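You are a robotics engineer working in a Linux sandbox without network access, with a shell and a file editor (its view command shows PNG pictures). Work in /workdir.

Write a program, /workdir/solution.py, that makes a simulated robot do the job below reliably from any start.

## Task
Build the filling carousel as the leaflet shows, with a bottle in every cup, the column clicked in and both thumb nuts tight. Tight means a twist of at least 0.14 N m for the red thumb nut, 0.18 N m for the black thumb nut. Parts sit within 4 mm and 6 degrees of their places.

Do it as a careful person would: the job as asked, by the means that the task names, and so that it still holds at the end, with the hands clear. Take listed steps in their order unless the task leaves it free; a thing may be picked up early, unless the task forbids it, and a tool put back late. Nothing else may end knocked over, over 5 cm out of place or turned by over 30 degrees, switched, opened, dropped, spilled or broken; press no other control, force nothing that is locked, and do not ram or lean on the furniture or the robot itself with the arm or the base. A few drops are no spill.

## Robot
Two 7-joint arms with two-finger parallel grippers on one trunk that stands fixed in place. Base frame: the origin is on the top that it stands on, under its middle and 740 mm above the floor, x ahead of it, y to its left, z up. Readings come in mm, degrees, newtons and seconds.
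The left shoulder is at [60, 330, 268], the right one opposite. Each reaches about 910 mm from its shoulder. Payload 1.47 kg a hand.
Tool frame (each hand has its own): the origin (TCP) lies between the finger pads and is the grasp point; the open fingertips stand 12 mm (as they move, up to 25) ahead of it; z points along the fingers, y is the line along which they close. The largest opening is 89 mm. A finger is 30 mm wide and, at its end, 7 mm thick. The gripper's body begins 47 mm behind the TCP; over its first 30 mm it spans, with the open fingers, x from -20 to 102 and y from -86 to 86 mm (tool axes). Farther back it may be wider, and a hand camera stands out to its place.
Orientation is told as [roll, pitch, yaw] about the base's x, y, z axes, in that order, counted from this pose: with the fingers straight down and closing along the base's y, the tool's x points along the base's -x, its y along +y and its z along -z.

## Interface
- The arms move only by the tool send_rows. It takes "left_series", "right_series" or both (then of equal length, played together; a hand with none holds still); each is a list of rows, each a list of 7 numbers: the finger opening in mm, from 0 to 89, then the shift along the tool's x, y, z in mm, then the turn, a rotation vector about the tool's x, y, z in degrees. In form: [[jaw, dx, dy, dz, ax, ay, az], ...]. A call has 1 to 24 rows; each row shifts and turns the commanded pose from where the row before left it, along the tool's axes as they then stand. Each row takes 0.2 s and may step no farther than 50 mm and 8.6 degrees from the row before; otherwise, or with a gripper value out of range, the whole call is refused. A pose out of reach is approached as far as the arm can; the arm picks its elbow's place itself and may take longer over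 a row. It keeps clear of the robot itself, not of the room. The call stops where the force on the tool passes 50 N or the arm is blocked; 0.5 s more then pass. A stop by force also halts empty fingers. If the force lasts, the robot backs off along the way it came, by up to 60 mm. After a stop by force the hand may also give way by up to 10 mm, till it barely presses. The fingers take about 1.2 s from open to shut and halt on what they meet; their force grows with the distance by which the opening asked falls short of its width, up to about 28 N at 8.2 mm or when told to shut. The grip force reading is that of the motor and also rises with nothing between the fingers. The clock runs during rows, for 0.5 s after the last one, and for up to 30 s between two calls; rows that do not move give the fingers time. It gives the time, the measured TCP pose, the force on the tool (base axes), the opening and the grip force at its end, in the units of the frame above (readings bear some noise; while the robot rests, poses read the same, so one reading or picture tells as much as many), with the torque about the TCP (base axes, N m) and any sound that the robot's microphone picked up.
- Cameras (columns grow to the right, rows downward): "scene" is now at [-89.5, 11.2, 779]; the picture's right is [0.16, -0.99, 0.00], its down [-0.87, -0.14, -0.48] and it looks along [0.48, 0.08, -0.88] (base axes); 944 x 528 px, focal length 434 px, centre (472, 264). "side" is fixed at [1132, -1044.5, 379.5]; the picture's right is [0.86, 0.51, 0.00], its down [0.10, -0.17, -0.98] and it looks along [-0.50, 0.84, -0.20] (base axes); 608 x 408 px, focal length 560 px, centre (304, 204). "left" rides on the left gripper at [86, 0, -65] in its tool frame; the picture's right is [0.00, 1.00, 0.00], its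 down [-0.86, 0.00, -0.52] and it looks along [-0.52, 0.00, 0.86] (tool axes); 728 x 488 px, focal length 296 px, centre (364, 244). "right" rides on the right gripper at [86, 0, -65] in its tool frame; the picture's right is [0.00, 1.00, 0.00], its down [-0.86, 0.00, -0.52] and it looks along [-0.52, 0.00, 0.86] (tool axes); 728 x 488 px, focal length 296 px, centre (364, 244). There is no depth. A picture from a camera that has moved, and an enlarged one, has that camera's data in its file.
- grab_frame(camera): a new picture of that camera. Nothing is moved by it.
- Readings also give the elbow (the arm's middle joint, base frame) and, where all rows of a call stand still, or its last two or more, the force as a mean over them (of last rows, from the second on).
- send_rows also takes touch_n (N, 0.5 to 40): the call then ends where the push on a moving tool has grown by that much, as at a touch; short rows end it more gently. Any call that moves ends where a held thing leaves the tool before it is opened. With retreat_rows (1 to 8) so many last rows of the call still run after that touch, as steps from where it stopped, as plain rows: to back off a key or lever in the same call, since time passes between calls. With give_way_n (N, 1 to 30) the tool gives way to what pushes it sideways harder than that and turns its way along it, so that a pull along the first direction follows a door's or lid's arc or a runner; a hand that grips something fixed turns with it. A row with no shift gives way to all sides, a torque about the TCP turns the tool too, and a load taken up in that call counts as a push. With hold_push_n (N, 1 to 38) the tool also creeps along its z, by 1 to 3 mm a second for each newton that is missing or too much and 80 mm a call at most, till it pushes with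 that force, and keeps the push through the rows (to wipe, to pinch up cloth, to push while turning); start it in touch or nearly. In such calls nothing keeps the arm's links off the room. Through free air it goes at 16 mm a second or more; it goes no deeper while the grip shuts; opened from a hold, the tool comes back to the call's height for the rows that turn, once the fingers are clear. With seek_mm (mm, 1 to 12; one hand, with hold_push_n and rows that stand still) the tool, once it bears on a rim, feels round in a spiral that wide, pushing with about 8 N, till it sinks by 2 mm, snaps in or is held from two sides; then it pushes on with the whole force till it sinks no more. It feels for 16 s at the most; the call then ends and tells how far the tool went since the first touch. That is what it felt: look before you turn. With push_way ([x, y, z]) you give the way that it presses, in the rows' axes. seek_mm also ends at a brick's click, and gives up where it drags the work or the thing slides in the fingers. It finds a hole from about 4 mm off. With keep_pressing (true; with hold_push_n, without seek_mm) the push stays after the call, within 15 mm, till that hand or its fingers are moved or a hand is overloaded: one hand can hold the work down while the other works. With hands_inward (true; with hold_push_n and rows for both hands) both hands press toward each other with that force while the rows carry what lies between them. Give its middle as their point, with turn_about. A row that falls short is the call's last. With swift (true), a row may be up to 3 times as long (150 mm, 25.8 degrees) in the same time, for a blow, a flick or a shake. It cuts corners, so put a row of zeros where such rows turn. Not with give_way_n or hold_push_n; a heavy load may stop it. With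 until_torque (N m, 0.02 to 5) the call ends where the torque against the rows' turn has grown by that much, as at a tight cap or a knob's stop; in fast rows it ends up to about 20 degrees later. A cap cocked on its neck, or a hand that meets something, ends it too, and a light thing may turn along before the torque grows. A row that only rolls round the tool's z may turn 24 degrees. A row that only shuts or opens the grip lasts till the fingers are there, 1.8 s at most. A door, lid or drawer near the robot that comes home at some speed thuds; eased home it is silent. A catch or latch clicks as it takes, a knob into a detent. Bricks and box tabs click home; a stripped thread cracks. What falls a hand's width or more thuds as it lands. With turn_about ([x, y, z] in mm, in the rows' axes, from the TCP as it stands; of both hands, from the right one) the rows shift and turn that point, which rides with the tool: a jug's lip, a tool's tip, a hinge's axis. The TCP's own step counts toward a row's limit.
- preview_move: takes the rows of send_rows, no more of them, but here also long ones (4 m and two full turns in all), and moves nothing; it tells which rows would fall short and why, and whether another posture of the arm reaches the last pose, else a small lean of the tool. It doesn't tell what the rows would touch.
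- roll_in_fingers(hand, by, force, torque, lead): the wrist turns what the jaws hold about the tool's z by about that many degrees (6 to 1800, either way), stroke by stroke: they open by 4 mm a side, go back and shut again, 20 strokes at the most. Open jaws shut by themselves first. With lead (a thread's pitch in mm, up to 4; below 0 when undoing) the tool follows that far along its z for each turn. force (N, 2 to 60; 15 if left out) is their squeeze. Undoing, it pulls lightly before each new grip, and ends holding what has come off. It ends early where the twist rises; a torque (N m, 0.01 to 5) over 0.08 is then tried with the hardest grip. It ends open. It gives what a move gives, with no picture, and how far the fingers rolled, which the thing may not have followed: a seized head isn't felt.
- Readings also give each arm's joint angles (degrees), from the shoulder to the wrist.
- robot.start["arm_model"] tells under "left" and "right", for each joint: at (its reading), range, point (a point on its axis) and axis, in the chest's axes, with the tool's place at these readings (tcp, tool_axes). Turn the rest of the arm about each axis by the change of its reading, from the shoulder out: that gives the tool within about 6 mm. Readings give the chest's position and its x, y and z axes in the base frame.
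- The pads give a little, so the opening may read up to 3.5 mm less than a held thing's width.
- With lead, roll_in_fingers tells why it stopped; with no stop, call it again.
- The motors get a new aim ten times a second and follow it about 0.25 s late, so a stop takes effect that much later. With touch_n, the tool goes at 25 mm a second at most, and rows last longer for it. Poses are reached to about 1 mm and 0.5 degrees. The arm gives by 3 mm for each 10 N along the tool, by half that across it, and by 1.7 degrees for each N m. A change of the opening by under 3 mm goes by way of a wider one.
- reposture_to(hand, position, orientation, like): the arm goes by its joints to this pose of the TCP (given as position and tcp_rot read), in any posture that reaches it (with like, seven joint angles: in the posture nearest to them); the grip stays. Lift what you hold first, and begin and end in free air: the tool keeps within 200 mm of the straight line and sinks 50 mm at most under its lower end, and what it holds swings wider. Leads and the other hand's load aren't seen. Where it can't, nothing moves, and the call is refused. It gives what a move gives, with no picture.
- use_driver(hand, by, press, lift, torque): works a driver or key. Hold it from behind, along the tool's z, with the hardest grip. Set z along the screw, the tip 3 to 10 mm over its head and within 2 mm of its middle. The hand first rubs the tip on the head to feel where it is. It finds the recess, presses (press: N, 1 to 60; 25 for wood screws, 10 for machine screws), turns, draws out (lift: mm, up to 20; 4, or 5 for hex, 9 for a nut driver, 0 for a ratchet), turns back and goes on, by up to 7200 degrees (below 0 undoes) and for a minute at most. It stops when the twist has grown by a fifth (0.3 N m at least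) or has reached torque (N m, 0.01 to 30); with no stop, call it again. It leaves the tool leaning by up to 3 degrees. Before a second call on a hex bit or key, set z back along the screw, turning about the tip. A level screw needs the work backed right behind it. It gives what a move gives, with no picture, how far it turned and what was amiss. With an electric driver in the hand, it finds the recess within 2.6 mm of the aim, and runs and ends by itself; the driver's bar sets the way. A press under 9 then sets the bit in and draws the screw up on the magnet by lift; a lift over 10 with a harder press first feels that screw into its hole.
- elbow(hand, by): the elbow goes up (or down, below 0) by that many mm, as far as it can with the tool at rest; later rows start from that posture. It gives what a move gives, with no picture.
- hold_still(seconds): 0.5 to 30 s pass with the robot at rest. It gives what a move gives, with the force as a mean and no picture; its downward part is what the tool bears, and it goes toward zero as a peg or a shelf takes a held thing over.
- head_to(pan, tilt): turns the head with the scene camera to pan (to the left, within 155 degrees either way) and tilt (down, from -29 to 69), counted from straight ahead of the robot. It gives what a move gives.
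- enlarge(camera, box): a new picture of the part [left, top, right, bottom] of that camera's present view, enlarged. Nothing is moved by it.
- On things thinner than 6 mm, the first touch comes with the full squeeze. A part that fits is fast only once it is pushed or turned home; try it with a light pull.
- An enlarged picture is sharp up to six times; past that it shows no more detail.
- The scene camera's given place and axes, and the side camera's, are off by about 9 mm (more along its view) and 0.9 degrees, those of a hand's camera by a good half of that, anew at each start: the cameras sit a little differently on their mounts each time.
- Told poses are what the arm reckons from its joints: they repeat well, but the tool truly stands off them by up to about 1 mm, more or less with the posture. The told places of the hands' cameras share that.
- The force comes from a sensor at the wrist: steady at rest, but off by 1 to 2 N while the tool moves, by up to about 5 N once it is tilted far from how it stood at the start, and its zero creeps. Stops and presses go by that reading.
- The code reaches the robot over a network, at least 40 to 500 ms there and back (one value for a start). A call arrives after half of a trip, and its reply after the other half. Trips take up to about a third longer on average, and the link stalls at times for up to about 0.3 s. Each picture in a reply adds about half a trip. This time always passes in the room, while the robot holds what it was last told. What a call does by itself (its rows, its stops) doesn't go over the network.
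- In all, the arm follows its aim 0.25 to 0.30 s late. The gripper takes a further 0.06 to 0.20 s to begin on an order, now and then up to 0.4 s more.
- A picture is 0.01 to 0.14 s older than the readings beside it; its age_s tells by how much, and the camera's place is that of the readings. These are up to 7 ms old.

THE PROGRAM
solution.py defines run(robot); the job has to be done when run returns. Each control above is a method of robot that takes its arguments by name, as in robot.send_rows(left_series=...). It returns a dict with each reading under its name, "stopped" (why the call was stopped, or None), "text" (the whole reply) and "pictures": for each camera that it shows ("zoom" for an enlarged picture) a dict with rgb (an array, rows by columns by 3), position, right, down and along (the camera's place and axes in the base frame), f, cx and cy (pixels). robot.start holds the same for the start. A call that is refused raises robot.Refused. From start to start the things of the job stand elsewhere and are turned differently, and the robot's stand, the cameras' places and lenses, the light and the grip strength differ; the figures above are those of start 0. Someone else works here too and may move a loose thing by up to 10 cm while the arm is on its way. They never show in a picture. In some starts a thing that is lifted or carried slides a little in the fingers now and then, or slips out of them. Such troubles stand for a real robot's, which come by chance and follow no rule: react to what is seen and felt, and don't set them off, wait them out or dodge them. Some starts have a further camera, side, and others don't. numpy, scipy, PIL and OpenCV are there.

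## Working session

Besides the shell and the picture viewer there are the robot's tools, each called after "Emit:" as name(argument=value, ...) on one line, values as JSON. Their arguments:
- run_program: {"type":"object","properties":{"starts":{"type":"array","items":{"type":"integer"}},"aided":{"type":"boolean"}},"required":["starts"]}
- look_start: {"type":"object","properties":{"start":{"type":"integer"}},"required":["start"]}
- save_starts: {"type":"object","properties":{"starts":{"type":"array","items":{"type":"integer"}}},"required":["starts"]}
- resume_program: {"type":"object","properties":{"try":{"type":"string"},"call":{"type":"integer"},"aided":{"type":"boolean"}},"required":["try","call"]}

Start 0 reads:
time_s: 0.0
left_position: [347.3, 306.3, 328.5]
left_tcp_rot: [0.0, 0.0, 0.0]
left_force: [0.0, 0.0, 0.0]
left_moment: [0.0, 0.0, 0.0]
left_width: 88.8
left_grasp_force: 0.0
left_joint angles: [61.6, -50.8, -35.2, 131.3, -26.6, 93.4, -144.2]
left_elbow: [-9.2, 520.0, 485.9]
right_position: [664.8, -330.4, 215.6]
right_tcp_rot: [0.0, 0.0, -0.1]
right_force: [0.0, 0.0, 0.0]
right_moment: [0.0, 0.0, 0.0]
right_width: 88.8
right_grasp_force: 0.1
right_joint angles: [-39.0, 39.6, 56.8, 80.9, -33.2, 77.2, -161.0]
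right_elbow: [250.0, -427.2, 475.1]
chest position: [0.0, 0.1, 268.2]
chest axes: [[1.0, 0.0, 0.0], [0.0, 1.0, 0.0], [0.0, 0.0, 1.0]]
head pan, tilt: [9.0, 61.2]
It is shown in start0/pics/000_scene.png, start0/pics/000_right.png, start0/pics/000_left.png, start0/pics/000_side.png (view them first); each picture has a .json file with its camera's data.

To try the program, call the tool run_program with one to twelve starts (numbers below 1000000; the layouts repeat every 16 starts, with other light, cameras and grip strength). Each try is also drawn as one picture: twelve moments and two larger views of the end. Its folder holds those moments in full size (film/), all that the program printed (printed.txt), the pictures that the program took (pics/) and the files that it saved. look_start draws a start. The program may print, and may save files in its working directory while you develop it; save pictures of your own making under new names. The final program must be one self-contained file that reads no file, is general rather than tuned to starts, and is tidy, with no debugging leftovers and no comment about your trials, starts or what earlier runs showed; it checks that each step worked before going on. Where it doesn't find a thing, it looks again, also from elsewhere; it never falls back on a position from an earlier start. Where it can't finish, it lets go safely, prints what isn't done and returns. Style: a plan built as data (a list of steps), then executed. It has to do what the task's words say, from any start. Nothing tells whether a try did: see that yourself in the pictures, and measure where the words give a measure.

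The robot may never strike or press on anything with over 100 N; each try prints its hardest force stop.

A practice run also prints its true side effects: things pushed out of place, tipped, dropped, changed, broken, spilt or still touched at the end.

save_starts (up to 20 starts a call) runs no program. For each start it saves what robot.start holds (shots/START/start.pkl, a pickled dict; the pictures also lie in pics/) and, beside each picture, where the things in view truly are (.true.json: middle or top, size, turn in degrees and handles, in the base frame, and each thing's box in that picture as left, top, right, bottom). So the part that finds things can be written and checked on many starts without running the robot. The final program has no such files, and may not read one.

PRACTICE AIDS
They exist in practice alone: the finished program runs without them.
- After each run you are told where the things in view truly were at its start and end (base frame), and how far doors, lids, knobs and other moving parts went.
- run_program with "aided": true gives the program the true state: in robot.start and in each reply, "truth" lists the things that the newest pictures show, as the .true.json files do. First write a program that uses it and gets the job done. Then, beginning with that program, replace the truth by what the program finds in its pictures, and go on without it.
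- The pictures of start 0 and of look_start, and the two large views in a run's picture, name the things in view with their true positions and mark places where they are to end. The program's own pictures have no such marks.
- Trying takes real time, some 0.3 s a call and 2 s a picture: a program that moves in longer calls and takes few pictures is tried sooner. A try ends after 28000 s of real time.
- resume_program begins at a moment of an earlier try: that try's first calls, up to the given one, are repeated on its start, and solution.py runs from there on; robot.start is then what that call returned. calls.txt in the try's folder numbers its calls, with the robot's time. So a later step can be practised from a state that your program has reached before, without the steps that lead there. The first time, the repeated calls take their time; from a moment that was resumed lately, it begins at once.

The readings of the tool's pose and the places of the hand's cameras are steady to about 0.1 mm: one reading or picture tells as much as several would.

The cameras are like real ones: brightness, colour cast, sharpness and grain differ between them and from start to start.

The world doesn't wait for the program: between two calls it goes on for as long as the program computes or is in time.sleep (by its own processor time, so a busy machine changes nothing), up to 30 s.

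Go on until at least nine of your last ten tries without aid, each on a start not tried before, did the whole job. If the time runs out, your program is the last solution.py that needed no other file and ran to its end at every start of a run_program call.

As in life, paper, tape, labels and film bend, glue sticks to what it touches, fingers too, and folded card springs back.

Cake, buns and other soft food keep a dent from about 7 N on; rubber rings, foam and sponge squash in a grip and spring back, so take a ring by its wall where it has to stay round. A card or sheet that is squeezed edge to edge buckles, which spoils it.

```bash
cd /workdir; ls -laR . | head -60; cat start0/pics/*.json; nproc; free -g; python3 -c "import sys, numpy, scipy, cv2, PIL; print(sys.version, numpy.__version__, scipy.__version__, cv2.__version__, PIL.__version__)"
```

```text
.:
total 16
drwxr-xr-x  4 agent agent 4096 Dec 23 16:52 .
drwxr-xr-x 22 root  root  4096 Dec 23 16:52 ..
drwxr-xr-x  2 agent agent 4096 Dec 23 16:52 pics
drwxr-xr-x  3 agent agent 4096 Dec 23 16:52 start0

./pics:
total 8
drwxr-xr-x 2 agent agent 4096 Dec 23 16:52 .
drwxr-xr-x 4 agent agent 4096 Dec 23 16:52 ..

./start0:
total 12
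drwxr-xr-x 3 agent agent 4096 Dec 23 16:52 .
drwxr-xr-x 4 agent agent 4096 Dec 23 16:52 ..
drwxr-xr-x 2 agent agent 4096 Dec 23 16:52 pics

./start0/pics:
total 1908
drwxr-xr-x 2 agent agent   4096 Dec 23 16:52 .
drwxr-xr-x 3 agent agent   4096 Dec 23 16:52 ..
-rw-r--r-- 1 agent agent    192 Jan  1  1970 000_left.json
-rw-r--r-- 1 agent agent 451256 Jan  1  1970 000_left.png
-rw-r--r-- 1 agent agent    193 Jan  1  1970 000_right.json
-rw-r--r-- 1 agent agent 439289 Jan  1  1970 000_right.png
-rw-r--r-- 1 agent agent    193 Jan  1  1970 000_scene.json
-rw-r--r-- 1 agent agent 652949 Jan  1  1970 000_scene.png
-rw-r--r-- 1 agent agent    197 Jan  1  1970 000_side.json
-rw-r--r-- 1 agent agent 372903 Jan  1  1970 000_side.png
{"position": [261.4, 306.1, 393.7], "right": [0.0013, 1.0, 0.0009], "down": [0.8564, -0.0017, 0.5163], "along": [0.5163, 0.0001, -0.8564], "f": 296.3, "cx": 364.0, "cy": 244.0, "age_s": 0.028}{"position": [579.3, -330.7, 280.0], "right": [0.0027, 1.0, -0.0003], "down": [0.8566, -0.0022, 0.516], "along": [0.516, -0.0017, -0.8566], "f": 296.3, "cx": 364.0, "cy": 244.0, "age_s": 0.026}{"position": [-89.5, 11.2, 779.0], "right": [0.157, -0.9876, 0.0], "down": [-0.8652, -0.1375, -0.4822], "along": [0.4762, 0.0757, -0.8761], "f": 434.5, "cx": 472.0, "cy": 264.0, "age_s": 0.041}{"position": [1132.0, -1044.5, 379.5], "right": [0.8584, 0.5131, 0.0], "down": [0.1017, -0.1701, -0.9802], "along": [-0.5029, 0.8413, -0.1982], "f": 560.5, "cx": 304.0, "cy": 204.0, "age_s": 0.038}2
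               total        used        free      shared  buff/cache   available
Mem:               3           0           3           0           0           3
Swap:              0           0           0
3.13.15 (main, Aug  5 2026, 12:25:43) [GCC 15.3.0] 2.3.5 1.16.1 4.12.0 12.3.0
```

View /workdir/start0/pics/000_scene.png

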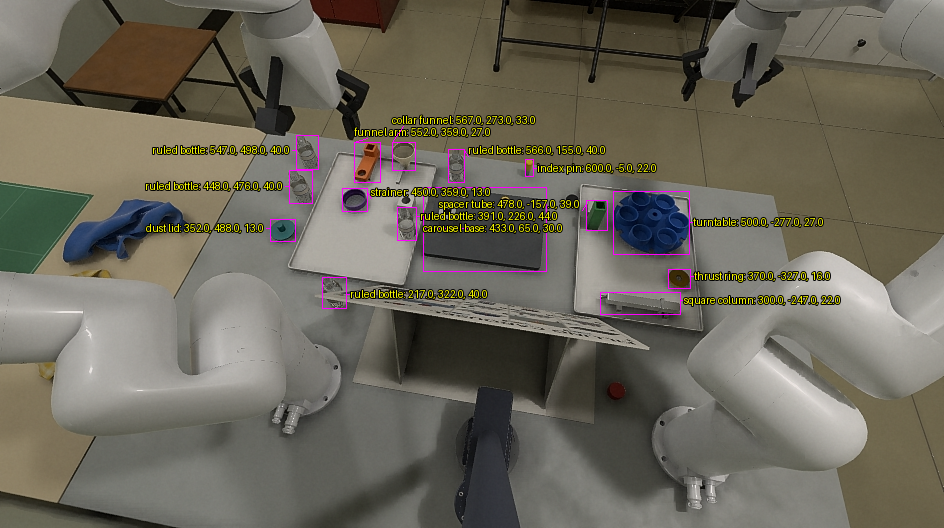

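View /workdir/start0/pics/000_right.png

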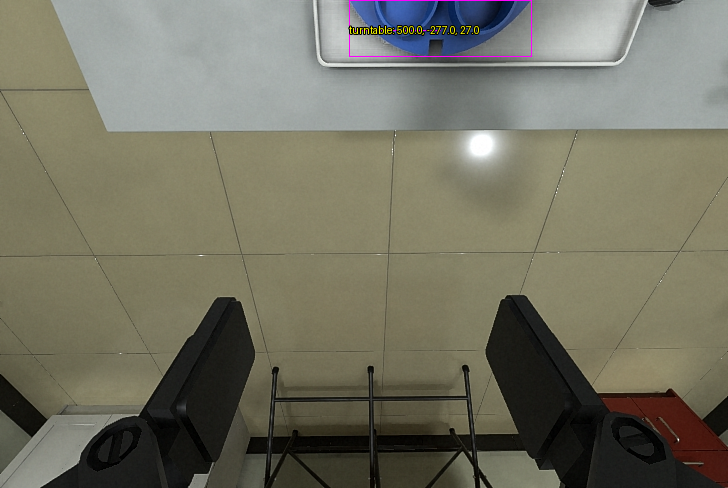

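View /workdir/start0/pics/000_left.png

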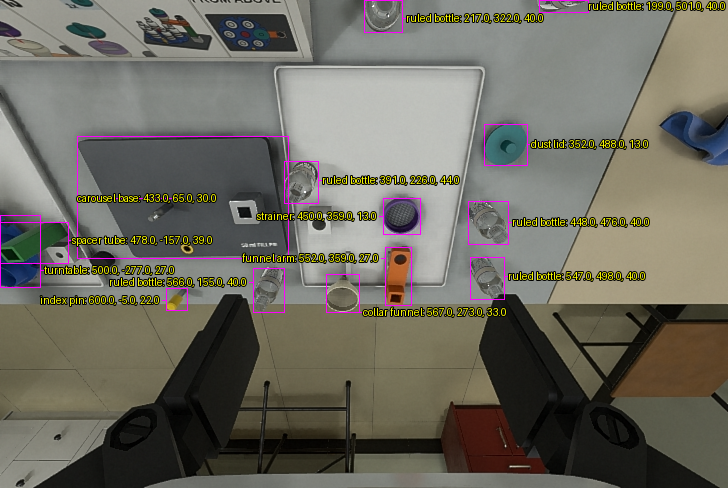

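View /workdir/start0/pics/000_side.png

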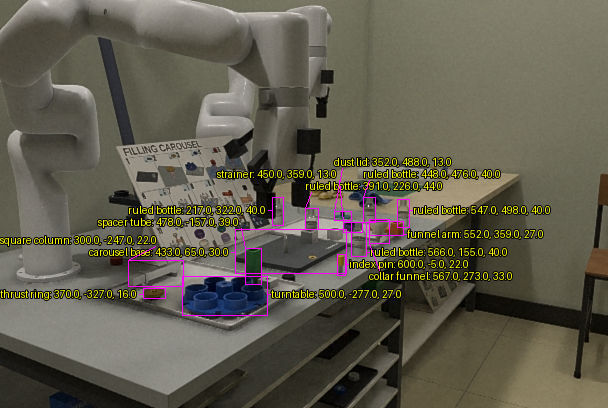

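Emit:
save_starts(starts=[0,1,2,3,4,5,6,7,8,9,10,11,12,13,14,15])

```text
shots/0: start.pkl, pics/000_scene.true.json, pics/000_right.true.json, pics/000_left.true.json, pics/000_side.true.json
shots/1: start.pkl, pics/000_scene.true.json, pics/000_right.true.json, pics/000_left.true.json, pics/000_side.true.json
shots/2: start.pkl, pics/000_scene.true.json, pics/000_right.true.json, pics/000_left.true.json, pics/000_side.true.json
shots/3: start.pkl, pics/000_scene.true.json, pics/000_right.true.json, pics/000_left.true.json, pics/000_side.true.json
shots/4: start.pkl, pics/000_scene.true.json, pics/000_right.true.json, pics/000_left.true.json, pics/000_side.true.json
shots/5: start.pkl, pics/000_scene.true.json, pics/000_right.true.json, pics/000_left.true.json, pics/000_side.true.json
shots/6: start.pkl, pics/000_scene.true.json, pics/000_right.true.json, pics/000_left.true.json, pics/000_side.true.json
shots/7: start.pkl, pics/000_scene.true.json, pics/000_right.true.json, pics/000_left.true.json, pics/000_side.true.json
shots/8: start.pkl, pics/000_scene.true.json, pics/000_right.true.json, pics/000_left.true.json, pics/000_side.true.json
shots/9: start.pkl, pics/000_scene.true.json, pics/000_right.true.json, pics/000_left.true.json, pics/000_side.true.json
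shots/10: start.pkl, pics/000_scene.true.json, pics/000_right.true.json, pics/000_left.true.json, pics/000_side.true.json
shots/11: start.pkl, pics/000_scene.true.json, pics/000_right.true.json, pics/000_left.true.json, pics/000_side.true.json
shots/12: start.pkl, pics/000_scene.true.json, pics/000_right.true.json, pics/000_left.true.json, pics/000_side.true.json
shots/13: start.pkl, pics/000_scene.true.json, pics/000_right.true.json, pics/000_left.true.json, pics/000_side.true.json
shots/14: start.pkl, pics/000_scene.true.json, pics/000_right.true.json, pics/000_left.true.json, pics/000_side.true.json
shots/15: start.pkl, pics/000_scene.true.json, pics/000_right.true.json, pics/000_left.true.json, pics/000_side.true.json
```

```bash
cd /workdir; ls -R shots/0; cat shots/0/pics/000_scene.true.json; echo; cat shots/0/pics/000_left.true.json; python3 -c "
import pickle
d=pickle.load(open('shots/0/start.pkl','rb'))
for k,v in d.items():
    if k!='pictures': print(k, v)
for k,v in d['pictures'].items(): print(k, {a:(b if a!='rgb' else b.shape) for a,b in v.items()})
"
```

```text
shots/0:
pics
start.pkl

shots/0/pics:
000_left.json
000_left.png
000_left.true.json
000_right.json
000_right.png
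000_right.true.json
000_scene.json
000_scene.png
000_scene.true.json
000_side.json
000_side.png
000_side.true.json
{"time_s": 0.0, "things": [{"name": "carousel base", "centre": [433.0, 65.0, 30.0], "size": [240.0, 176.0, 59.0], "yaw": 91.0, "tilt": 0, "foot_top_z": [0.0, 59.0], "box": [423, 187, 546, 271]}, {"name": "thrust ring", "centre": [370.0, -327.0, 16.0], "size": [40.0, 40.0, 5.0], "yaw": 90.0, "tilt": 0, "foot_top_z": [13.0, 18.0], "box": [668, 269, 690, 288]}, {"name": "turntable", "centre": [500.0, -277.0, 27.0], "size": [156.0, 156.0, 30.0], "yaw": 90.0, "tilt": 0, "foot_top_z": [12.0, 42.0], "box": [613, 191, 689, 254]}, {"name": "index pin", "centre": [600.0, -5.0, 22.0], "size": [16.0, 16.0, 44.0], "yaw": -101.0, "tilt": 0, "foot_top_z": [0.0, 44.0], "box": [525, 159, 533, 176]}, {"name": "ruled bottle", "centre": [217.0, 322.0, 40.0], "size": [34.0, 34.0, 80.0], "yaw": 30.0, "tilt": 0, "foot_top_z": [0.0, 80.0], "box": [322, 277, 346, 308]}, {"name": "ruled bottle", "centre": [566.0, 155.0, 40.0], "size": [34.0, 34.0, 80.0], "yaw": -87.0, "tilt": 0, "foot_top_z": [0.0, 80.0], "box": [448, 149, 464, 182]}, {"name": "ruled bottle", "centre": [391.0, 226.0, 44.0], "size": [34.0, 34.0, 80.0], "yaw": -135.0, "tilt": 0, "foot_top_z": [4.0, 84.0], "box": [397, 207, 416, 240]}, {"name": "ruled bottle", "centre": [448.0, 476.0, 40.0], "size": [34.0, 34.0, 80.0], "yaw": 46.0, "tilt": 0, "foot_top_z": [0.0, 80.0], "box": [289, 170, 312, 203]}, {"name": "ruled bottle", "centre": [547.0, 498.0, 40.0], "size": [34.0, 34.0, 80.0], "yaw": 58.0, "tilt": 0, "foot_top_z": [0.0, 80.0], "box": [296, 135, 318, 169]}, {"name": "ruled bottle", "centre": [199.0, 501.0, 40.0], "size": [34.0, 34.0, 80.0], "yaw": 78.0, "tilt": 0, "foot_top_z": [0.0, 80.0]}, {"name": "spacer tube",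 "centre": [478.0, -157.0, 39.0], "size": [24.0, 24.0, 70.0], "yaw": 4.0, "tilt": 0, "foot_top_z": [4.0, 74.0], "box": [586, 200, 607, 230]}, {"name": "funnel arm", "centre": [552.0, 359.0, 27.0], "size": [93.0, 30.0, 30.0], "yaw": -4.0, "tilt": 0, "foot_top_z": [12.0, 42.0], "box": [354, 142, 380, 182]}, {"name": "collar funnel", "centre": [567.0, 273.0, 33.0], "size": [51.0, 51.0, 58.0], "yaw": -107.0, "tilt": 0, "foot_top_z": [4.0, 62.0], "box": [392, 142, 415, 170]}, {"name": "strainer", "centre": [450.0, 359.0, 13.0], "size": [52.0, 52.0, 18.0], "yaw": -109.0, "tilt": 0, "foot_top_z": [4.0, 22.0], "box": [342, 188, 367, 211]}, {"name": "dust lid", "centre": [352.0, 488.0, 13.0], "size": [52.0, 52.0, 25.0], "yaw": 67.0, "tilt": 0, "foot_top_z": [0.0, 25.0], "box": [270, 219, 295, 241]}, {"name": "square column", "centre": [300.0, -247.0, 22.0], "size": [22.0, 22.0, 145.0], "yaw": -70.0, "tilt": 90, "foot_top_z": [11.0, 33.0], "box": [600, 292, 680, 314]}]}
{"time_s": 0.0, "things": [{"name": "carousel base", "centre": [433.0, 65.0, 30.0], "size": [240.0, 176.0, 59.0], "yaw": 91.0, "tilt": 0, "foot_top_z": [0.0, 59.0], "box": [77, 136, 288, 258]}, {"name": "thrust ring", "centre": [370.0, -327.0, 16.0], "size": [40.0, 40.0, 5.0], "yaw": 90.0, "tilt": 0, "foot_top_z": [13.0, 18.0]}, {"name": "turntable", "centre": [500.0, -277.0, 27.0], "size": [156.0, 156.0, 30.0], "yaw": 90.0, "tilt": 0, "foot_top_z": [12.0, 42.0], "box": [0, 215, 40, 287]}, {"name": "index pin", "centre": [600.0, -5.0, 22.0], "size": [16.0, 16.0, 44.0], "yaw": -101.0, "tilt": 0, "foot_top_z": [0.0, 44.0], "box": [166, 288, 187, 310]}, {"name": "ruled bottle", "centre": [217.0, 322.0, 40.0], "size": [34.0, 34.0, 80.0], "yaw": 30.0, "tilt": 0, "foot_top_z": [0.0, 80.0], "box": [364, 0, 402, 32]}, {"name":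 "ruled bottle", "centre": [566.0, 155.0, 40.0], "size": [34.0, 34.0, 80.0], "yaw": -87.0, "tilt": 0, "foot_top_z": [0.0, 80.0], "box": [253, 268, 284, 312]}, {"name": "ruled bottle", "centre": [391.0, 226.0, 44.0], "size": [34.0, 34.0, 80.0], "yaw": -135.0, "tilt": 0, "foot_top_z": [4.0, 84.0], "box": [284, 161, 318, 203]}, {"name": "ruled bottle", "centre": [448.0, 476.0, 40.0], "size": [34.0, 34.0, 80.0], "yaw": 46.0, "tilt": 0, "foot_top_z": [0.0, 80.0], "box": [468, 201, 508, 244]}, {"name": "ruled bottle", "centre": [547.0, 498.0, 40.0], "size": [34.0, 34.0, 80.0], "yaw": 58.0, "tilt": 0, "foot_top_z": [0.0, 80.0], "box": [470, 257, 504, 299]}, {"name": "ruled bottle", "centre": [199.0, 501.0, 40.0], "size": [34.0, 34.0, 80.0], "yaw": 78.0, "tilt": 0, "foot_top_z": [0.0, 80.0], "box": [539, 0, 588, 12]}, {"name": "spacer tube", "centre": [478.0, -157.0, 39.0], "size": [24.0, 24.0, 70.0], "yaw": 4.0, "tilt": 0, "foot_top_z": [4.0, 74.0], "box": [0, 222, 68, 263]}, {"name": "funnel arm", "centre": [552.0, 359.0, 27.0], "size": [93.0, 30.0, 30.0], "yaw": -4.0, "tilt": 0, "foot_top_z": [12.0, 42.0], "box": [385, 247, 411, 305]}, {"name": "collar funnel", "centre": [567.0, 273.0, 33.0], "size": [51.0, 51.0, 58.0], "yaw": -107.0, "tilt": 0, "foot_top_z": [4.0, 62.0], "box": [326, 274, 359, 312]}, {"name": "strainer", "centre": [450.0, 359.0, 13.0], "size": [52.0, 52.0, 18.0], "yaw": -109.0, "tilt": 0, "foot_top_z": [4.0, 22.0], "box": [383, 198, 420, 234]}, {"name": "dust lid", "centre": [352.0, 488.0, 13.0], "size": [52.0, 52.0, 25.0], "yaw": 67.0, "tilt": 0, "foot_top_z": [0.0, 25.0], "box": [484, 124, 527, 165]}, {"name": "square column", "centre": [300.0, -247.0, 22.0], "size": [22.0, 22.0, 145.0], "yaw": -70.0, "tilt": 90, "foot_top_z": [11.0, 33.0]}]}stopped None
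text time_s: 0.0
left_position: [347.3, 306.3, 328.5]
left_tcp_rot: [0.0, 0.0, 0.0]
left_force: [0.0, 0.0, 0.0]
left_moment: [0.0, 0.0, 0.0]
left_width: 88.8
left_grasp_force: 0.0
left_joint angles: [61.6, -50.8, -35.2, 131.3, -26.6, 93.4, -144.2]
left_elbow: [-9.2, 520.0, 485.9]
right_position: [664.8, -330.4, 215.6]
right_tcp_rot: [0.0, 0.0, -0.1]
right_force: [0.0, 0.0, 0.0]
right_moment: [0.0, 0.0, 0.0]
right_width: 88.8
right_grasp_force: 0.1
right_joint angles: [-39.0, 39.6, 56.8, 80.9, -33.2, 77.2, -161.0]
right_elbow: [250.0, -427.2, 475.1]
chest position: [0.0, 0.1, 268.2]
chest axes: [[1.0, 0.0, 0.0], [0.0, 1.0, 0.0], [0.0, 0.0, 1.0]]
head pan, tilt: [9.0, 61.2]
time_s 0.0
left_position [347.3, 306.3, 328.5]
left_tcp_rot [0.0, 0.0, 0.0]
left_force [0.0, 0.0, 0.0]
left_moment [0.0, 0.0, 0.0]
left_width 88.8
left_grasp_force 0.0
left_joint angles [61.6, -50.8, -35.2, 131.3, -26.6, 93.4, -144.2]
left_elbow [-9.2, 520.0, 485.9]
right_position [664.8, -330.4, 215.6]
right_tcp_rot [0.0, 0.0, -0.1]
right_force [0.0, 0.0, 0.0]
right_moment [0.0, 0.0, 0.0]
right_width 88.8
right_grasp_force 0.1
right_joint angles [-39.0, 39.6, 56.8, 80.9, -33.2, 77.2, -161.0]
right_elbow [250.0, -427.2, 475.1]
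chest position [0.0, 0.1, 268.2]
chest axes [[1.0, 0.0, 0.0], [0.0, 1.0, 0.0], [0.0, 0.0, 1.0]]
head pan, tilt [9.0, 61.2]
arm_model {'left': {'at': [61.55, -50.82, -35.24, 131.32, -26.62, 93.37, -144.19], 'range': [[-175.0, 175.0], [-116.0, 118.0], [-175.0, 175.0], [-3.0, 181.0], [-175.0, 175.0], [-95.0, 178.0], [-175.0, 175.0]], 'point': [[60.0, 330.0, 0.0], [60.0, 330.0, 0.0], [-48.2, 529.7, 185.2], [-8.6, 520.3, 218.4], [285.6, 350.7, 307.5], [285.6, 350.7, 307.5], [347.2, 306.2, 210.5]], 'axis': [[0.0, 0.0, -1.0], [0.8793, 0.4763, 0.0], [0.3692, -0.6816, -0.6318], [0.5444, 0.7096, -0.4473], [-0.8094, 0.5843, -0.0583], [0.5853, 0.8108, 0.0], [0.0004, -0.0003, 1.0]], 'slides': [False, False, False, False, False, False, False], 'tcp': [347.2, 306.3, 60.7], 'tool_axes': [[-1.0, 0.0002, 0.0004], [0.0002, 1.0, 0.0003], [-0.0004, 0.0003, -1.0]]}, 'right': {'at': [-39.04, 39.6, 56.81, 80.89, -33.19, 77.18, -161.01], 'range': [[-175.0, 175.0], [-116.0, 118.0], [-175.0, 175.0], [-3.0, 181.0], [-175.0, 175.0], [-95.0, 178.0], [-175.0, 175.0]], 'point': [[60.0, -330.0, 0.0], [60.0, -330.0, 0.0], [205.1, -447.6, 225.8], [249.9, -427.5, 207.5], [593.2, -354.8, 194.5], [593.2, -354.8, 194.5], [665.1, -330.2, 97.5]], 'axis': [[0.0, 0.0, 1.0], [0.6299, 0.7767, 0.0], [0.4951, -0.4015, 0.7705], [-0.1559, 0.8314, 0.5334], [0.9224, 0.3158, -0.2226], [-0.324, 0.9461, -0.0004], [-0.0005, -0.0006, -1.0]], 'slides': [False, False, False, False, False, False, False], 'tcp': [665.0, -330.3, -52.3], 'tool_axes': [[-1.0, 0.0015, 0.0005], [0.0015, 1.0, -0.0006], [-0.0005, -0.0006, -1.0]]}}
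scene {'position': array([-89.5,  11.2, 779. ]), 'right': array([ 0.157 , -0.9876,  0.    ]), 'down': array([-0.8652, -0.1375, -0.4822]), 'along': array([ 0.4762,  0.0757, -0.8761]), 'f': 434.5, 'cx': 472.0, 'cy': 264.0, 'age_s': 0.041, 'rgb': (528, 944, 3)}
right {'position': array([ 579.3, -330.7,  280. ]), 'right': array([ 2.7e-03,  1.0e+00, -3.0e-04]), 'down': array([ 0.8566, -0.0022,  0.516 ]), 'along': array([ 0.516 , -0.0017, -0.8566]), 'f': 296.3, 'cx': 364.0, 'cy': 244.0, 'age_s': 0.026, 'rgb': (488, 728, 3)}
left {'position': array([261.4, 306.1, 393.7]), 'right': array([1.3e-03, 1.0e+00, 9.0e-04]), 'down': array([ 0.8564, -0.0017,  0.5163]), 'along': array([ 5.163e-01,  1.000e-04, -8.564e-01]), 'f': 296.3, 'cx': 364.0, 'cy': 244.0, 'age_s': 0.028, 'rgb': (488, 728, 3)}
side {'position': array([ 1132. , -1044.5,   379.5]), 'right': array([0.8584, 0.5131, 0.    ]), 'down': array([ 0.1017, -0.1701, -0.9802]), 'along': array([-0.5029,  0.8413, -0.1982]), 'f': 560.5, 'cx': 304.0, 'cy': 204.0, 'age_s': 0.038, 'rgb': (408, 608, 3)}
```

```bash
cd /workdir; mkdir -p v; python3 -c "
import pickle, cv2, numpy as np
for g in range(4):
    ims=[]
    for s in range(4*g,4*g+4):
        d=pickle.load(open(f'shots/{s}/start.pkl','rb'))
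        im=d['pictures']['scene']['rgb'].copy()
        cv2.putText(im,str(s),(10,30),0,1,(255,255,0),2)
        ims.append(im)
        print(s, d['left_position'], d['left_tcp_rot'], d['right_position'], d['right_tcp_rot'], d['head pan, tilt'], d['chest position'], d['pictures']['scene']['position'], d['pictures']['scene']['f'], d['pictures']['left']['f'], d['arm_model']['left']['point'][0])
    cv2.imwrite(f'v/scenes{g}.png', np.vstack([np.hstack(ims[:2]),np.hstack(ims[2:])])[...,::-1])
"
```

```text
0 [347.3, 306.3, 328.5] [0.0, 0.0, 0.0] [664.8, -330.4, 215.6] [0.0, 0.0, -0.1] [9.0, 61.2] [0.0, 0.1, 268.2] [-89.5  11.2 779. ] 434.5 296.3 [60.0, 330.0, 0.0]
1 [414.2, 207.0, 263.0] [0.0, 0.1, 0.2] [433.6, -161.6, 289.1] [0.0, 0.0, 0.0] [-7.7, 61.5] [0.1, 0.0, 268.0] [-89.6  -9.5 778.7] 337.8 296.3 [60.0, 330.0, 0.0]
2 [382.6, 260.9, 325.1] [0.0, 0.0, 0.1] [665.2, -330.1, 216.3] [0.0, 0.0, 0.0] [3.2, 58.9] [-0.1, -0.1, 268.0] [-85.7   4.2 781.8] 337.7 296.3 [60.0, 330.0, 0.0]
3 [239.9, 309.5, 289.0] [0.0, 0.0, 0.0] [549.4, -330.4, 216.3] [-0.3, -0.1, 0.0] [0.6, 60.4] [0.0, 0.0, 268.0] [-8.75e+01  7.00e-01  7.80e+02] 319.7 296.3 [60.0, 330.0, 0.0]
4 [335.0, 203.0, 344.5] [0.0, 0.0, 0.0] [549.8, -330.3, 216.1] [-0.1, -0.1, 0.0] [7.4, 56.2] [0.0, -0.0, 268.1] [-82.8  10.1 785.5] 406.5 296.3 [60.0, 330.0, 0.0]
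5 [261.9, 290.8, 261.6] [0.0, 0.1, 0.0] [433.8, -330.4, 262.2] [-0.1, 0.0, 0.0] [15.0, 61.8] [0.1, 0.0, 268.0] [-91.7  18.3 778.3] 327.9 296.3 [60.0, 330.0, 0.0]
6 [363.5, 286.5, 351.1] [0.1, 0.0, 0.1] [549.6, -330.6, 215.9] [0.0, 0.0, -0.1] [4.4, 57.4] [-0.2, -0.1, 268.1] [-83.8   5.9 783.9] 367.0 296.3 [60.0, 330.0, 0.0]
7 [458.7, 479.5, 345.8] [0.0, 0.0, 0.0] [549.6, -329.8, 215.9] [0.0, 0.0, 0.0] [6.0, 59.2] [0.0, 0.1, 267.9] [-86.3   7.8 781.5] 424.8 296.3 [60.0, 330.0, 0.0]
8 [431.1, 303.9, 259.3] [0.0, 0.0, 0.0] [443.4, -132.1, 240.1] [0.0, 0.0, 0.0] [5.0, 57.7] [0.1, -0.1, 268.0] [-84.3   6.6 783.5] 409.3 296.3 [60.0, 330.0, 0.0]
9 [245.7, 304.0, 285.3] [-0.1, -0.1, -0.1] [433.9, -329.9, 285.7] [0.0, 0.0, 0.0] [3.5, 57.6] [-0.0, -0.2, 268.0] [-84.    4.6 783.6] 436.3 296.3 [60.0, 330.0, 0.0]
10 [402.5, 229.7, 315.2] [-0.1, 0.1, 0.3] [371.3, -123.7, 309.2] [0.0, 0.0, 0.0] [-7.3, 57.2] [0.1, -0.1, 268.0] [-84.   -9.8 784.1] 318.2 296.3 [60.0, 330.0, 0.0]
11 [431.8, 346.9, 250.0] [0.0, 0.0, 0.0] [549.5, -330.7, 249.8] [-0.1, 0.0, -0.1] [17.9, 61.3] [0.1, -0.0, 268.1] [-92.1  21.9 778.9] 319.6 296.3 [60.0, 330.0, 0.0]
12 [336.5, 200.9, 344.2] [0.0, -0.1, 0.0] [377.0, -107.3, 325.1] [0.0, 0.0, -0.1] [-2.7, 57.8] [0.1, -0.1, 268.0] [-84.2  -3.6 783.3] 327.5 296.3 [60.0, 330.0, 0.0]
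13 [241.4, 308.4, 289.5] [0.0, 0.0, 0.0] [462.7, -10.3, 301.4] [0.0, 0.0, 0.0] [6.4, 58.7] [-0.1, 0.0, 268.0] [-85.8   8.3 782.1] 425.9 296.3 [60.0, 330.0, 0.0]
14 [395.2, 241.1, 322.0] [0.0, 0.0, 0.0] [462.0, -26.0, 332.5] [0.1, 0.0, 0.0] [4.2, 58.0] [-0.0, 0.2, 268.0] [-84.5   5.6 783.1] 323.7 296.3 [60.0, 330.0, 0.0]
15 [388.1, 252.4, 294.2] [-0.1, 0.1, 0.2] [549.8, -329.7, 294.6] [0.0, -0.1, 0.0] [13.4, 62.7] [-0.2, 0.1, 267.9] [-92.6  16.1 777.1] 333.1 296.3 [60.0, 330.0, 0.0]
```

View /workdir/v/scenes0.png

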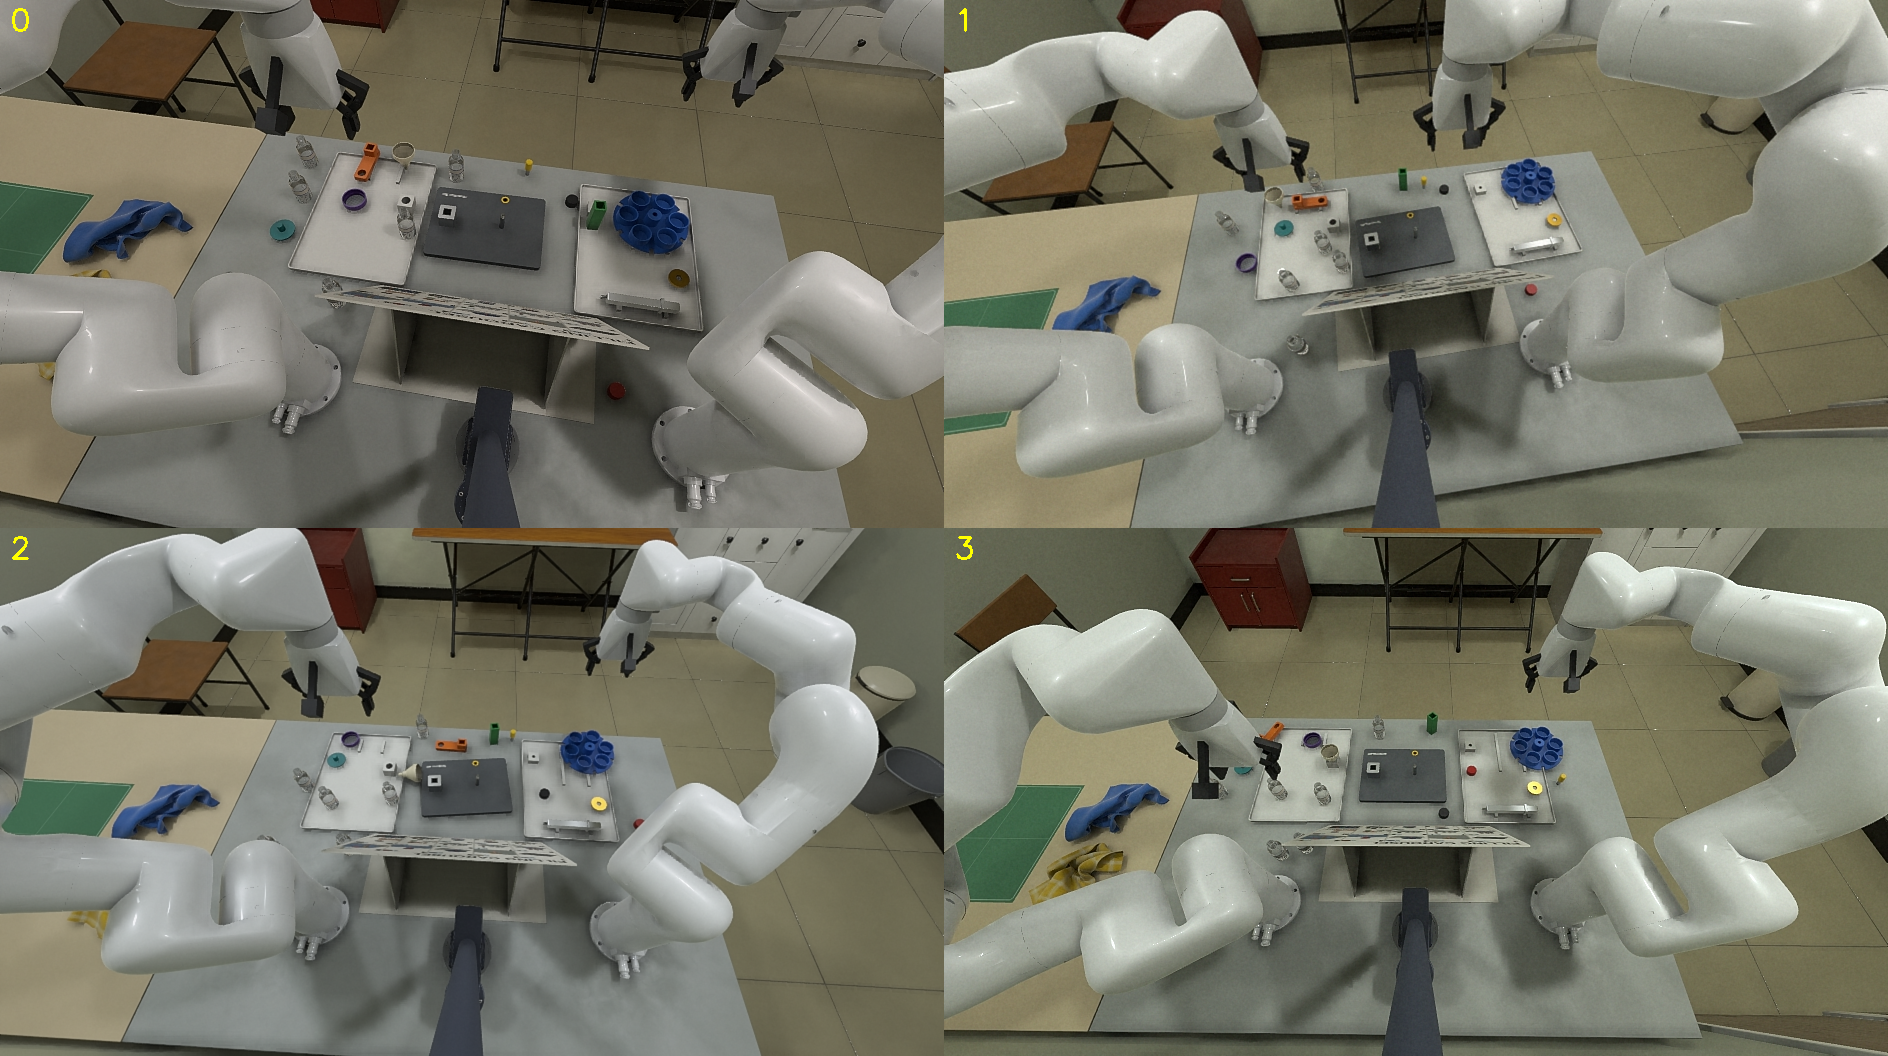

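View /workdir/v/scenes1.png

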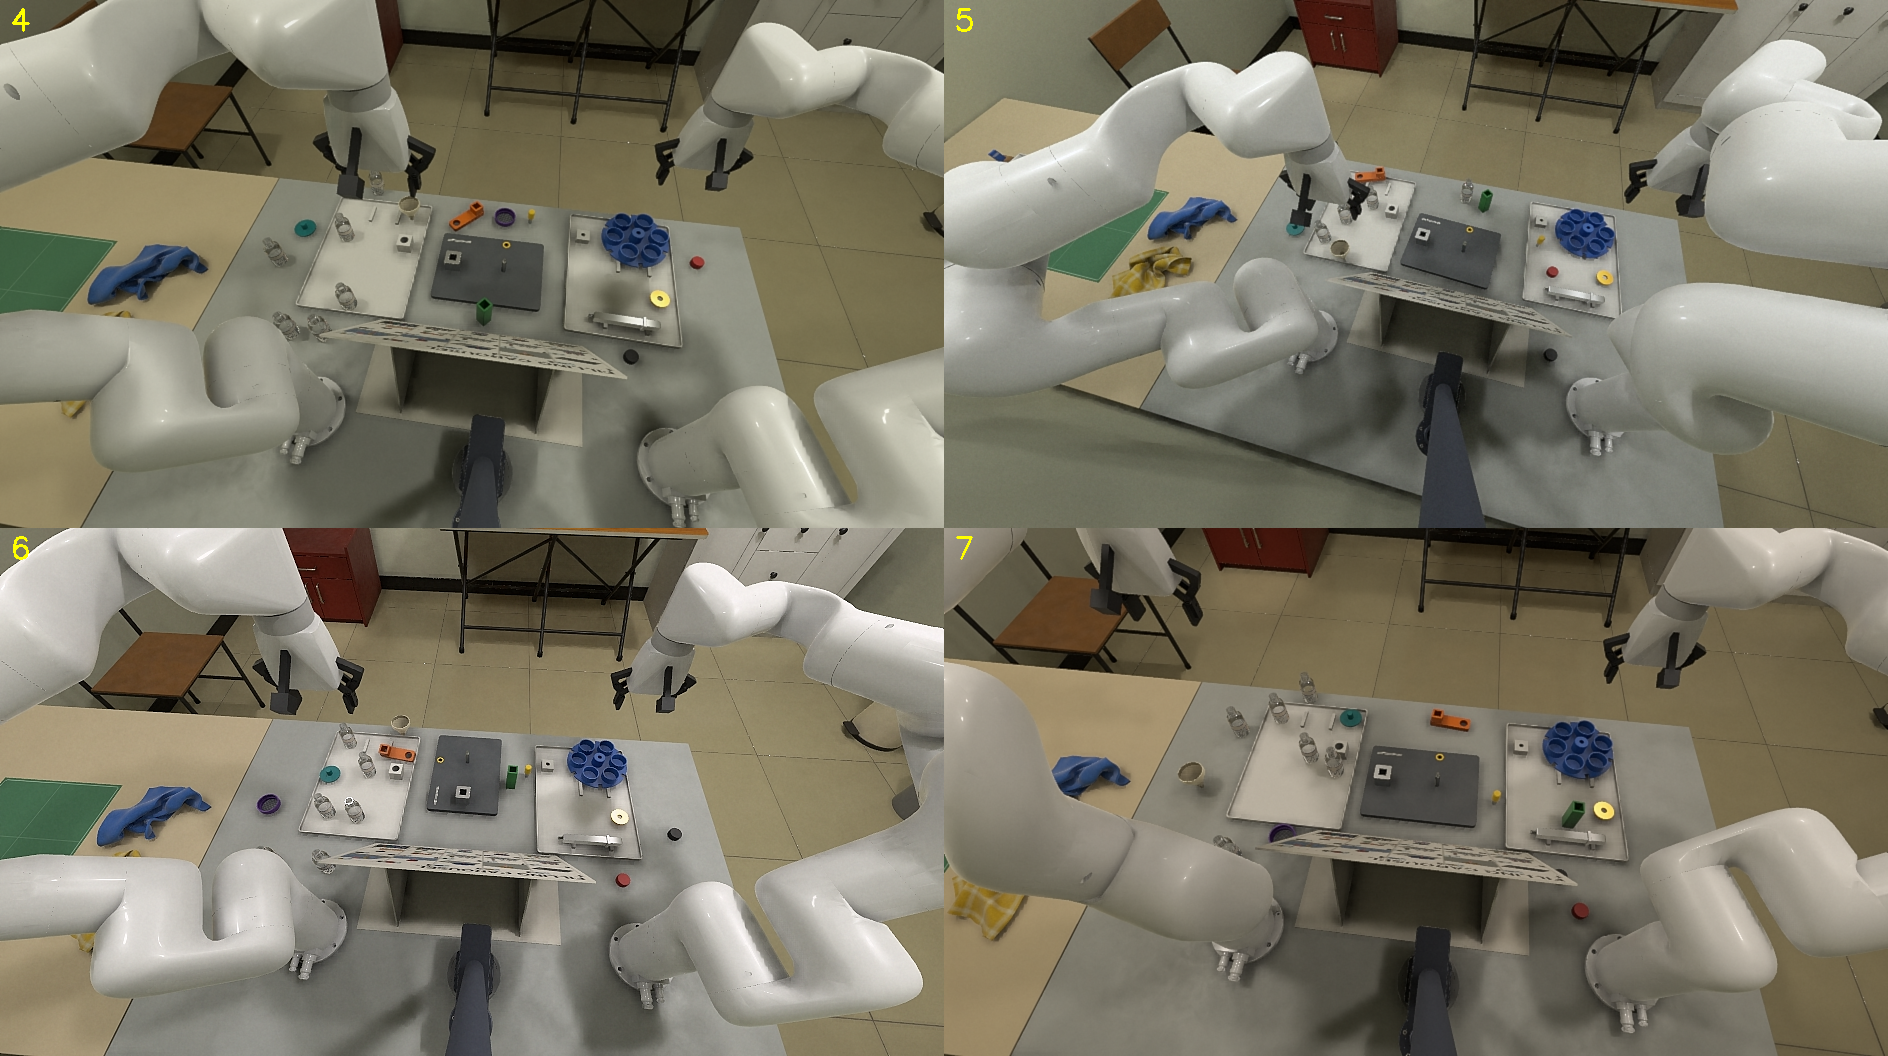

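```bash
cd /workdir; python3 -c "
import json,glob,collections
T=collections.defaultdict(list)
for s in range(16):
    seen={}
    for f in glob.glob(f'shots/{s}/pics/*.true.json'):
        for t in json.load(open(f))['things']:
            seen[(t['name'],tuple(t['centre']))]=t
    for k,t in seen.items(): T[t['name']].append((s,t))
for n,l in T.items():
    print(n, l[0][1]['size'])
    if n=='ruled bottle':
        for s in range(16): print('  ',s,[(int(t['centre'][0]),int(t['centre'][1]),int(t['centre'][2]),t['tilt']) for ss,t in l if ss==s])
    else:
        print('  ','; '.join(f\"{s}:{int(t['centre'][0])},{int(t['centre'][1])},{int(t['centre'][2])} y{int(t['yaw'])} t{t['tilt']}\" for s,t in l))
"
```

```text
carousel base [240.0, 176.0, 59.0]
   0:433,65,30 y91 t0; 1:386,-39,30 y94 t0; 2:416,29,30 y97 t0; 3:415,38,30 y90 t0; 4:415,38,30 y90 t0; 5:377,51,30 y86 t0; 6:478,54,30 y179 t0; 7:392,52,30 y90 t0; 8:393,0,30 y99 t0; 9:412,-13,30 y179 t0; 10:451,-63,30 y-88 t0; 11:377,53,30 y88 t0; 12:394,-60,30 y92 t0; 13:453,34,30 y93 t0; 14:512,10,30 y85 t0; 15:388,53,30 y89 t0
thrust ring [40.0, 40.0, 5.0]
   0:370,-327,16 y90 t0; 1:389,-453,16 y93 t0; 2:376,-328,16 y90 t0; 3:370,-327,16 y90 t0; 4:390,-336,16 y88 t0; 5:382,-348,16 y91 t0; 6:370,-327,16 y90 t0; 7:370,-327,16 y90 t0; 8:396,-380,16 y97 t0; 9:370,-327,16 y90 t0; 10:383,-439,16 y85 t0; 11:386,-287,16 y89 t0; 12:385,-427,16 y92 t0; 13:379,-311,16 y90 t0; 14:370,-377,16 y90 t0; 15:370,-327,16 y90 t0
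turntable [156.0, 156.0, 30.0]
   0:500,-277,27 y90 t0; 1:530,-422,27 y-75 t0; 2:552,-321,27 y-81 t0; 3:510,-357,27 y-86 t0; 4:546,-295,27 y156 t0; 5:511,-295,27 y91 t0; 6:531,-290,27 y-149 t0; 7:524,-286,27 y-18 t0; 8:512,-337,27 y-78 t0; 9:491,-356,27 y173 t0; 10:531,-499,26 y26 t8; 11:516,-238,27 y89 t0; 12:526,-395,27 y-112 t0; 13:517,-321,27 y75 t0; 14:519,-402,27 y84 t0; 15:533,-290,27 y30 t0
index pin [16.0, 16.0, 44.0]
   0:600,-5,22 y-101 t0; 1:562,-119,22 y-40 t0; 2:594,-101,22 y-169 t0; 3:393,-401,22 y-11 t0; 4:574,-45,22 y66 t0; 5:445,-176,26 y-81 t0; 6:483,-105,22 y163 t0; 7:369,-104,22 y-58 t0; 8:441,-187,26 y-171 t0; 9:590,-226,22 y-160 t0; 10:594,-152,22 y-140 t0; 11:552,24,22 y-83 t0; 12:367,-347,26 y95 t0; 13:228,-259,22 y180 t0; 14:447,-208,26 y35 t0; 15:506,-29,22 y-180 t0
ruled bottle [34.0, 34.0, 80.0]
   0 [(217, 322, 40, 0), (566, 155, 40, 0), (391, 226, 44, 0), (448, 476, 40, 0), (547, 498, 40, 0), (199, 501, 40, 0)]
   1 [(390, 169, 44, 0), (294, 252, 44, 0), (488, 422, 40, 0), (606, 190, 40, 0), (328, 125, 44, 0), (135, 228, 40, 0)]
   2 [(362, 223, 44, 0), (602, 171, 40, 0), (339, 379, 44, 0), (393, 462, 40, 0), (203, 481, 40, 0), (218, 304, 40, 0)]
   3 [(350, 542, 40, 0), (346, 374, 44, 0), (177, 335, 40, 0), (332, 251, 44, 0), (196, 277, 40, 0), (568, 117, 40, 0)]
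   4 [(212, 361, 40, 0), (207, 429, 40, 0), (286, 328, 44, 0), (464, 390, 44, 0), (627, 357, 40, 0), (376, 525, 40, 0)]
   5 [(472, 307, 44, 0), (185, 449, 40, 0), (327, 402, 44, 0), (565, 45, 40, 0), (402, 365, 44, 0), (463, 385, 44, 0)]
   6 [(332, 382, 44, 0), (326, 308, 44, 0), (552, 383, 44, 0), (196, 466, 40, 0), (460, 309, 44, 0), (197, 345, 40, 0)]
   7 [(188, 402, 40, 0), (537, 402, 44, 0), (436, 306, 44, 0), (490, 485, 40, 0), (613, 352, 40, 0), (406, 243, 44, 0)]
   8 [(564, 106, 40, 0), (466, 244, 44, 0), (305, 209, 44, 0), (431, 505, 40, 0), (162, 247, 40, 0), (616, 255, 40, 0)]
   9 [(468, 369, 44, 0), (395, 267, 44, 0), (450, 137, 40, 0), (581, 79, 40, 0), (548, 393, 44, 0), (483, 283, 44, 0)]
   10 [(409, 132, 44, 0), (285, 308, 44, 0), (364, 387, 40, 0), (474, 189, 44, 0), (333, 136, 44, 0), (449, 415, 40, 0)]
   11 [(600, 137, 40, 0), (487, 388, 44, 0), (246, 282, 40, 0), (529, 142, 40, 0), (365, 305, 44, 0), (327, 411, 44, 0)]
   12 [(343, 412, 40, 0), (576, 31, 40, 0), (230, 301, 40, 0), (301, 225, 44, 0), (424, 299, 44, 0), (215, 203, 40, 0)]
   13 [(211, 276, 40, 0), (430, 322, 44, 0), (442, 394, 44, 0), (424, 528, 40, 0), (257, 487, 40, 0), (377, 228, 44, 0)]
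   14 [(318, 456, 40, 0), (409, 491, 40, 0), (476, 454, 40, 0), (331, -67, 40, 0), (423, 319, 44, 0), (229, 267, 40, 0)]
   15 [(500, 226, 44, 0), (426, 504, 40, 0), (501, 339, 44, 0), (398, 336, 44, 0), (210, 510, 40, 0), (419, 228, 44, 0)]
spacer tube [24.0, 24.0, 70.0]
   0:478,-157,39 y4 t0; 1:572,-60,35 y-96 t0; 2:587,-45,35 y-169 t0; 3:585,-45,35 y-139 t0; 4:294,35,35 y-130 t0; 5:541,-13,35 y46 t0; 6:453,-63,35 y-2 t0; 7:339,-255,39 y-94 t0; 8:557,43,35 y-131 t0; 9:519,161,35 y-112 t0; 10:303,-56,35 y-101 t0; 11:407,-232,39 y112 t0; 12:375,-211,35 y-8 t0; 13:590,-40,35 y7 t0; 14:340,-122,35 y119 t0; 15:111,-217,35 y-82 t0
funnel arm [93.0, 30.0, 30.0]
   0:552,359,27 y-4 t0; 1:540,206,27 y90 t0; 2:556,79,15 y-92 t0; 3:549,448,26 y149 t18; 4:562,113,15 y-43 t0; 5:567,346,27 y-70 t0; 6:519,244,23 y82 t20; 7:574,5,15 y84 t0; 8:216,344,15 y45 t0; 9:376,411,24 y123 t6; 10:585,219,27 y136 t0; 11:554,295,27 y165 t13; 12:341,136,19 y165 t0; 13:555,264,25 y103 t8; 14:566,353,25 y-155 t7; 15:553,-12,15 y82 t0
collar funnel [51.0, 51.0, 58.0]
   0:567,273,33 y-107 t0; 1:548,294,33 y-82 t0; 2:440,188,21 y144 t78; 3:455,243,35 y90 t0; 4:541,248,33 y105 t0; 5:280,329,33 y-80 t0; 6:599,244,29 y24 t0; 7:336,523,29 y-99 t0; 8:376,213,33 y-101 t0; 9:271,523,29 y134 t0; 10:357,288,33 y112 t0; 11:379,536,29 y-54 t0; 12:455,143,35 y90 t0; 13:366,379,33 y-86 t0; 14:349,74,29 y121 t0; 15:536,142,29 y109 t0
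strainer [52.0, 52.0, 18.0]
   0:450,359,13 y-109 t0; 1:374,370,9 y-67 t0; 2:557,380,14 y-11 t2; 3:532,317,13 y-13 t0; 4:574,18,9 y-14 t0; 5:473,522,9 y-34 t0; 6:343,534,9 y34 t0; 7:235,314,9 y148 t0; 8:533,355,13 y100 t0; 9:611,282,9 y-153 t0; 10:542,311,13 y35 t0; 11:455,323,13 y90 t0; 12:537,304,13 y-117 t0; 13:170,425,9 y76 t0; 14:448,242,13 y-165 t0; 15:616,260,9 y-178 t0
dust lid [52.0, 52.0, 25.0]
   0:352,488,13 y67 t0; 1:469,280,17 y-20 t0; 2:482,404,17 y30 t0; 3:439,504,13 y-75 t0; 4:473,500,13 y3 t0; 5:341,499,13 y29 t0; 6:443,408,17 y109 t3; 7:554,239,17 y167 t0; 8:266,453,13 y155 t0; 9:491,505,13 y-135 t0; 10:455,305,17 y90 t0; 11:555,510,13 y108 t0; 12:480,407,13 y113 t0; 13:510,384,17 y-70 t0; 14:351,332,17 y87 t0; 15:437,405,17 y90 t0
square column [22.0, 22.0, 145.0]
   0:300,-247,22 y-70 t90; 1:314,-377,22 y-7 t90; 2:307,-248,22 y118 t90; 3:300,-247,22 y70 t90; 4:322,-254,22 y-76 t90; 5:311,-269,22 y-60 t90; 6:300,-247,22 y-77 t90; 7:300,-247,22 y-48 t90; 8:317,-308,22 y-41 t90; 9:300,-247,22 y62 t90; 10:320,-353,22 y71 t90; 11:317,-205,22 y-45 t90; 12:312,-349,22 y-37 t90; 13:310,-230,22 y40 t90; 14:300,-297,22 y81 t90; 15:300,-247,22 y-73 t90
```

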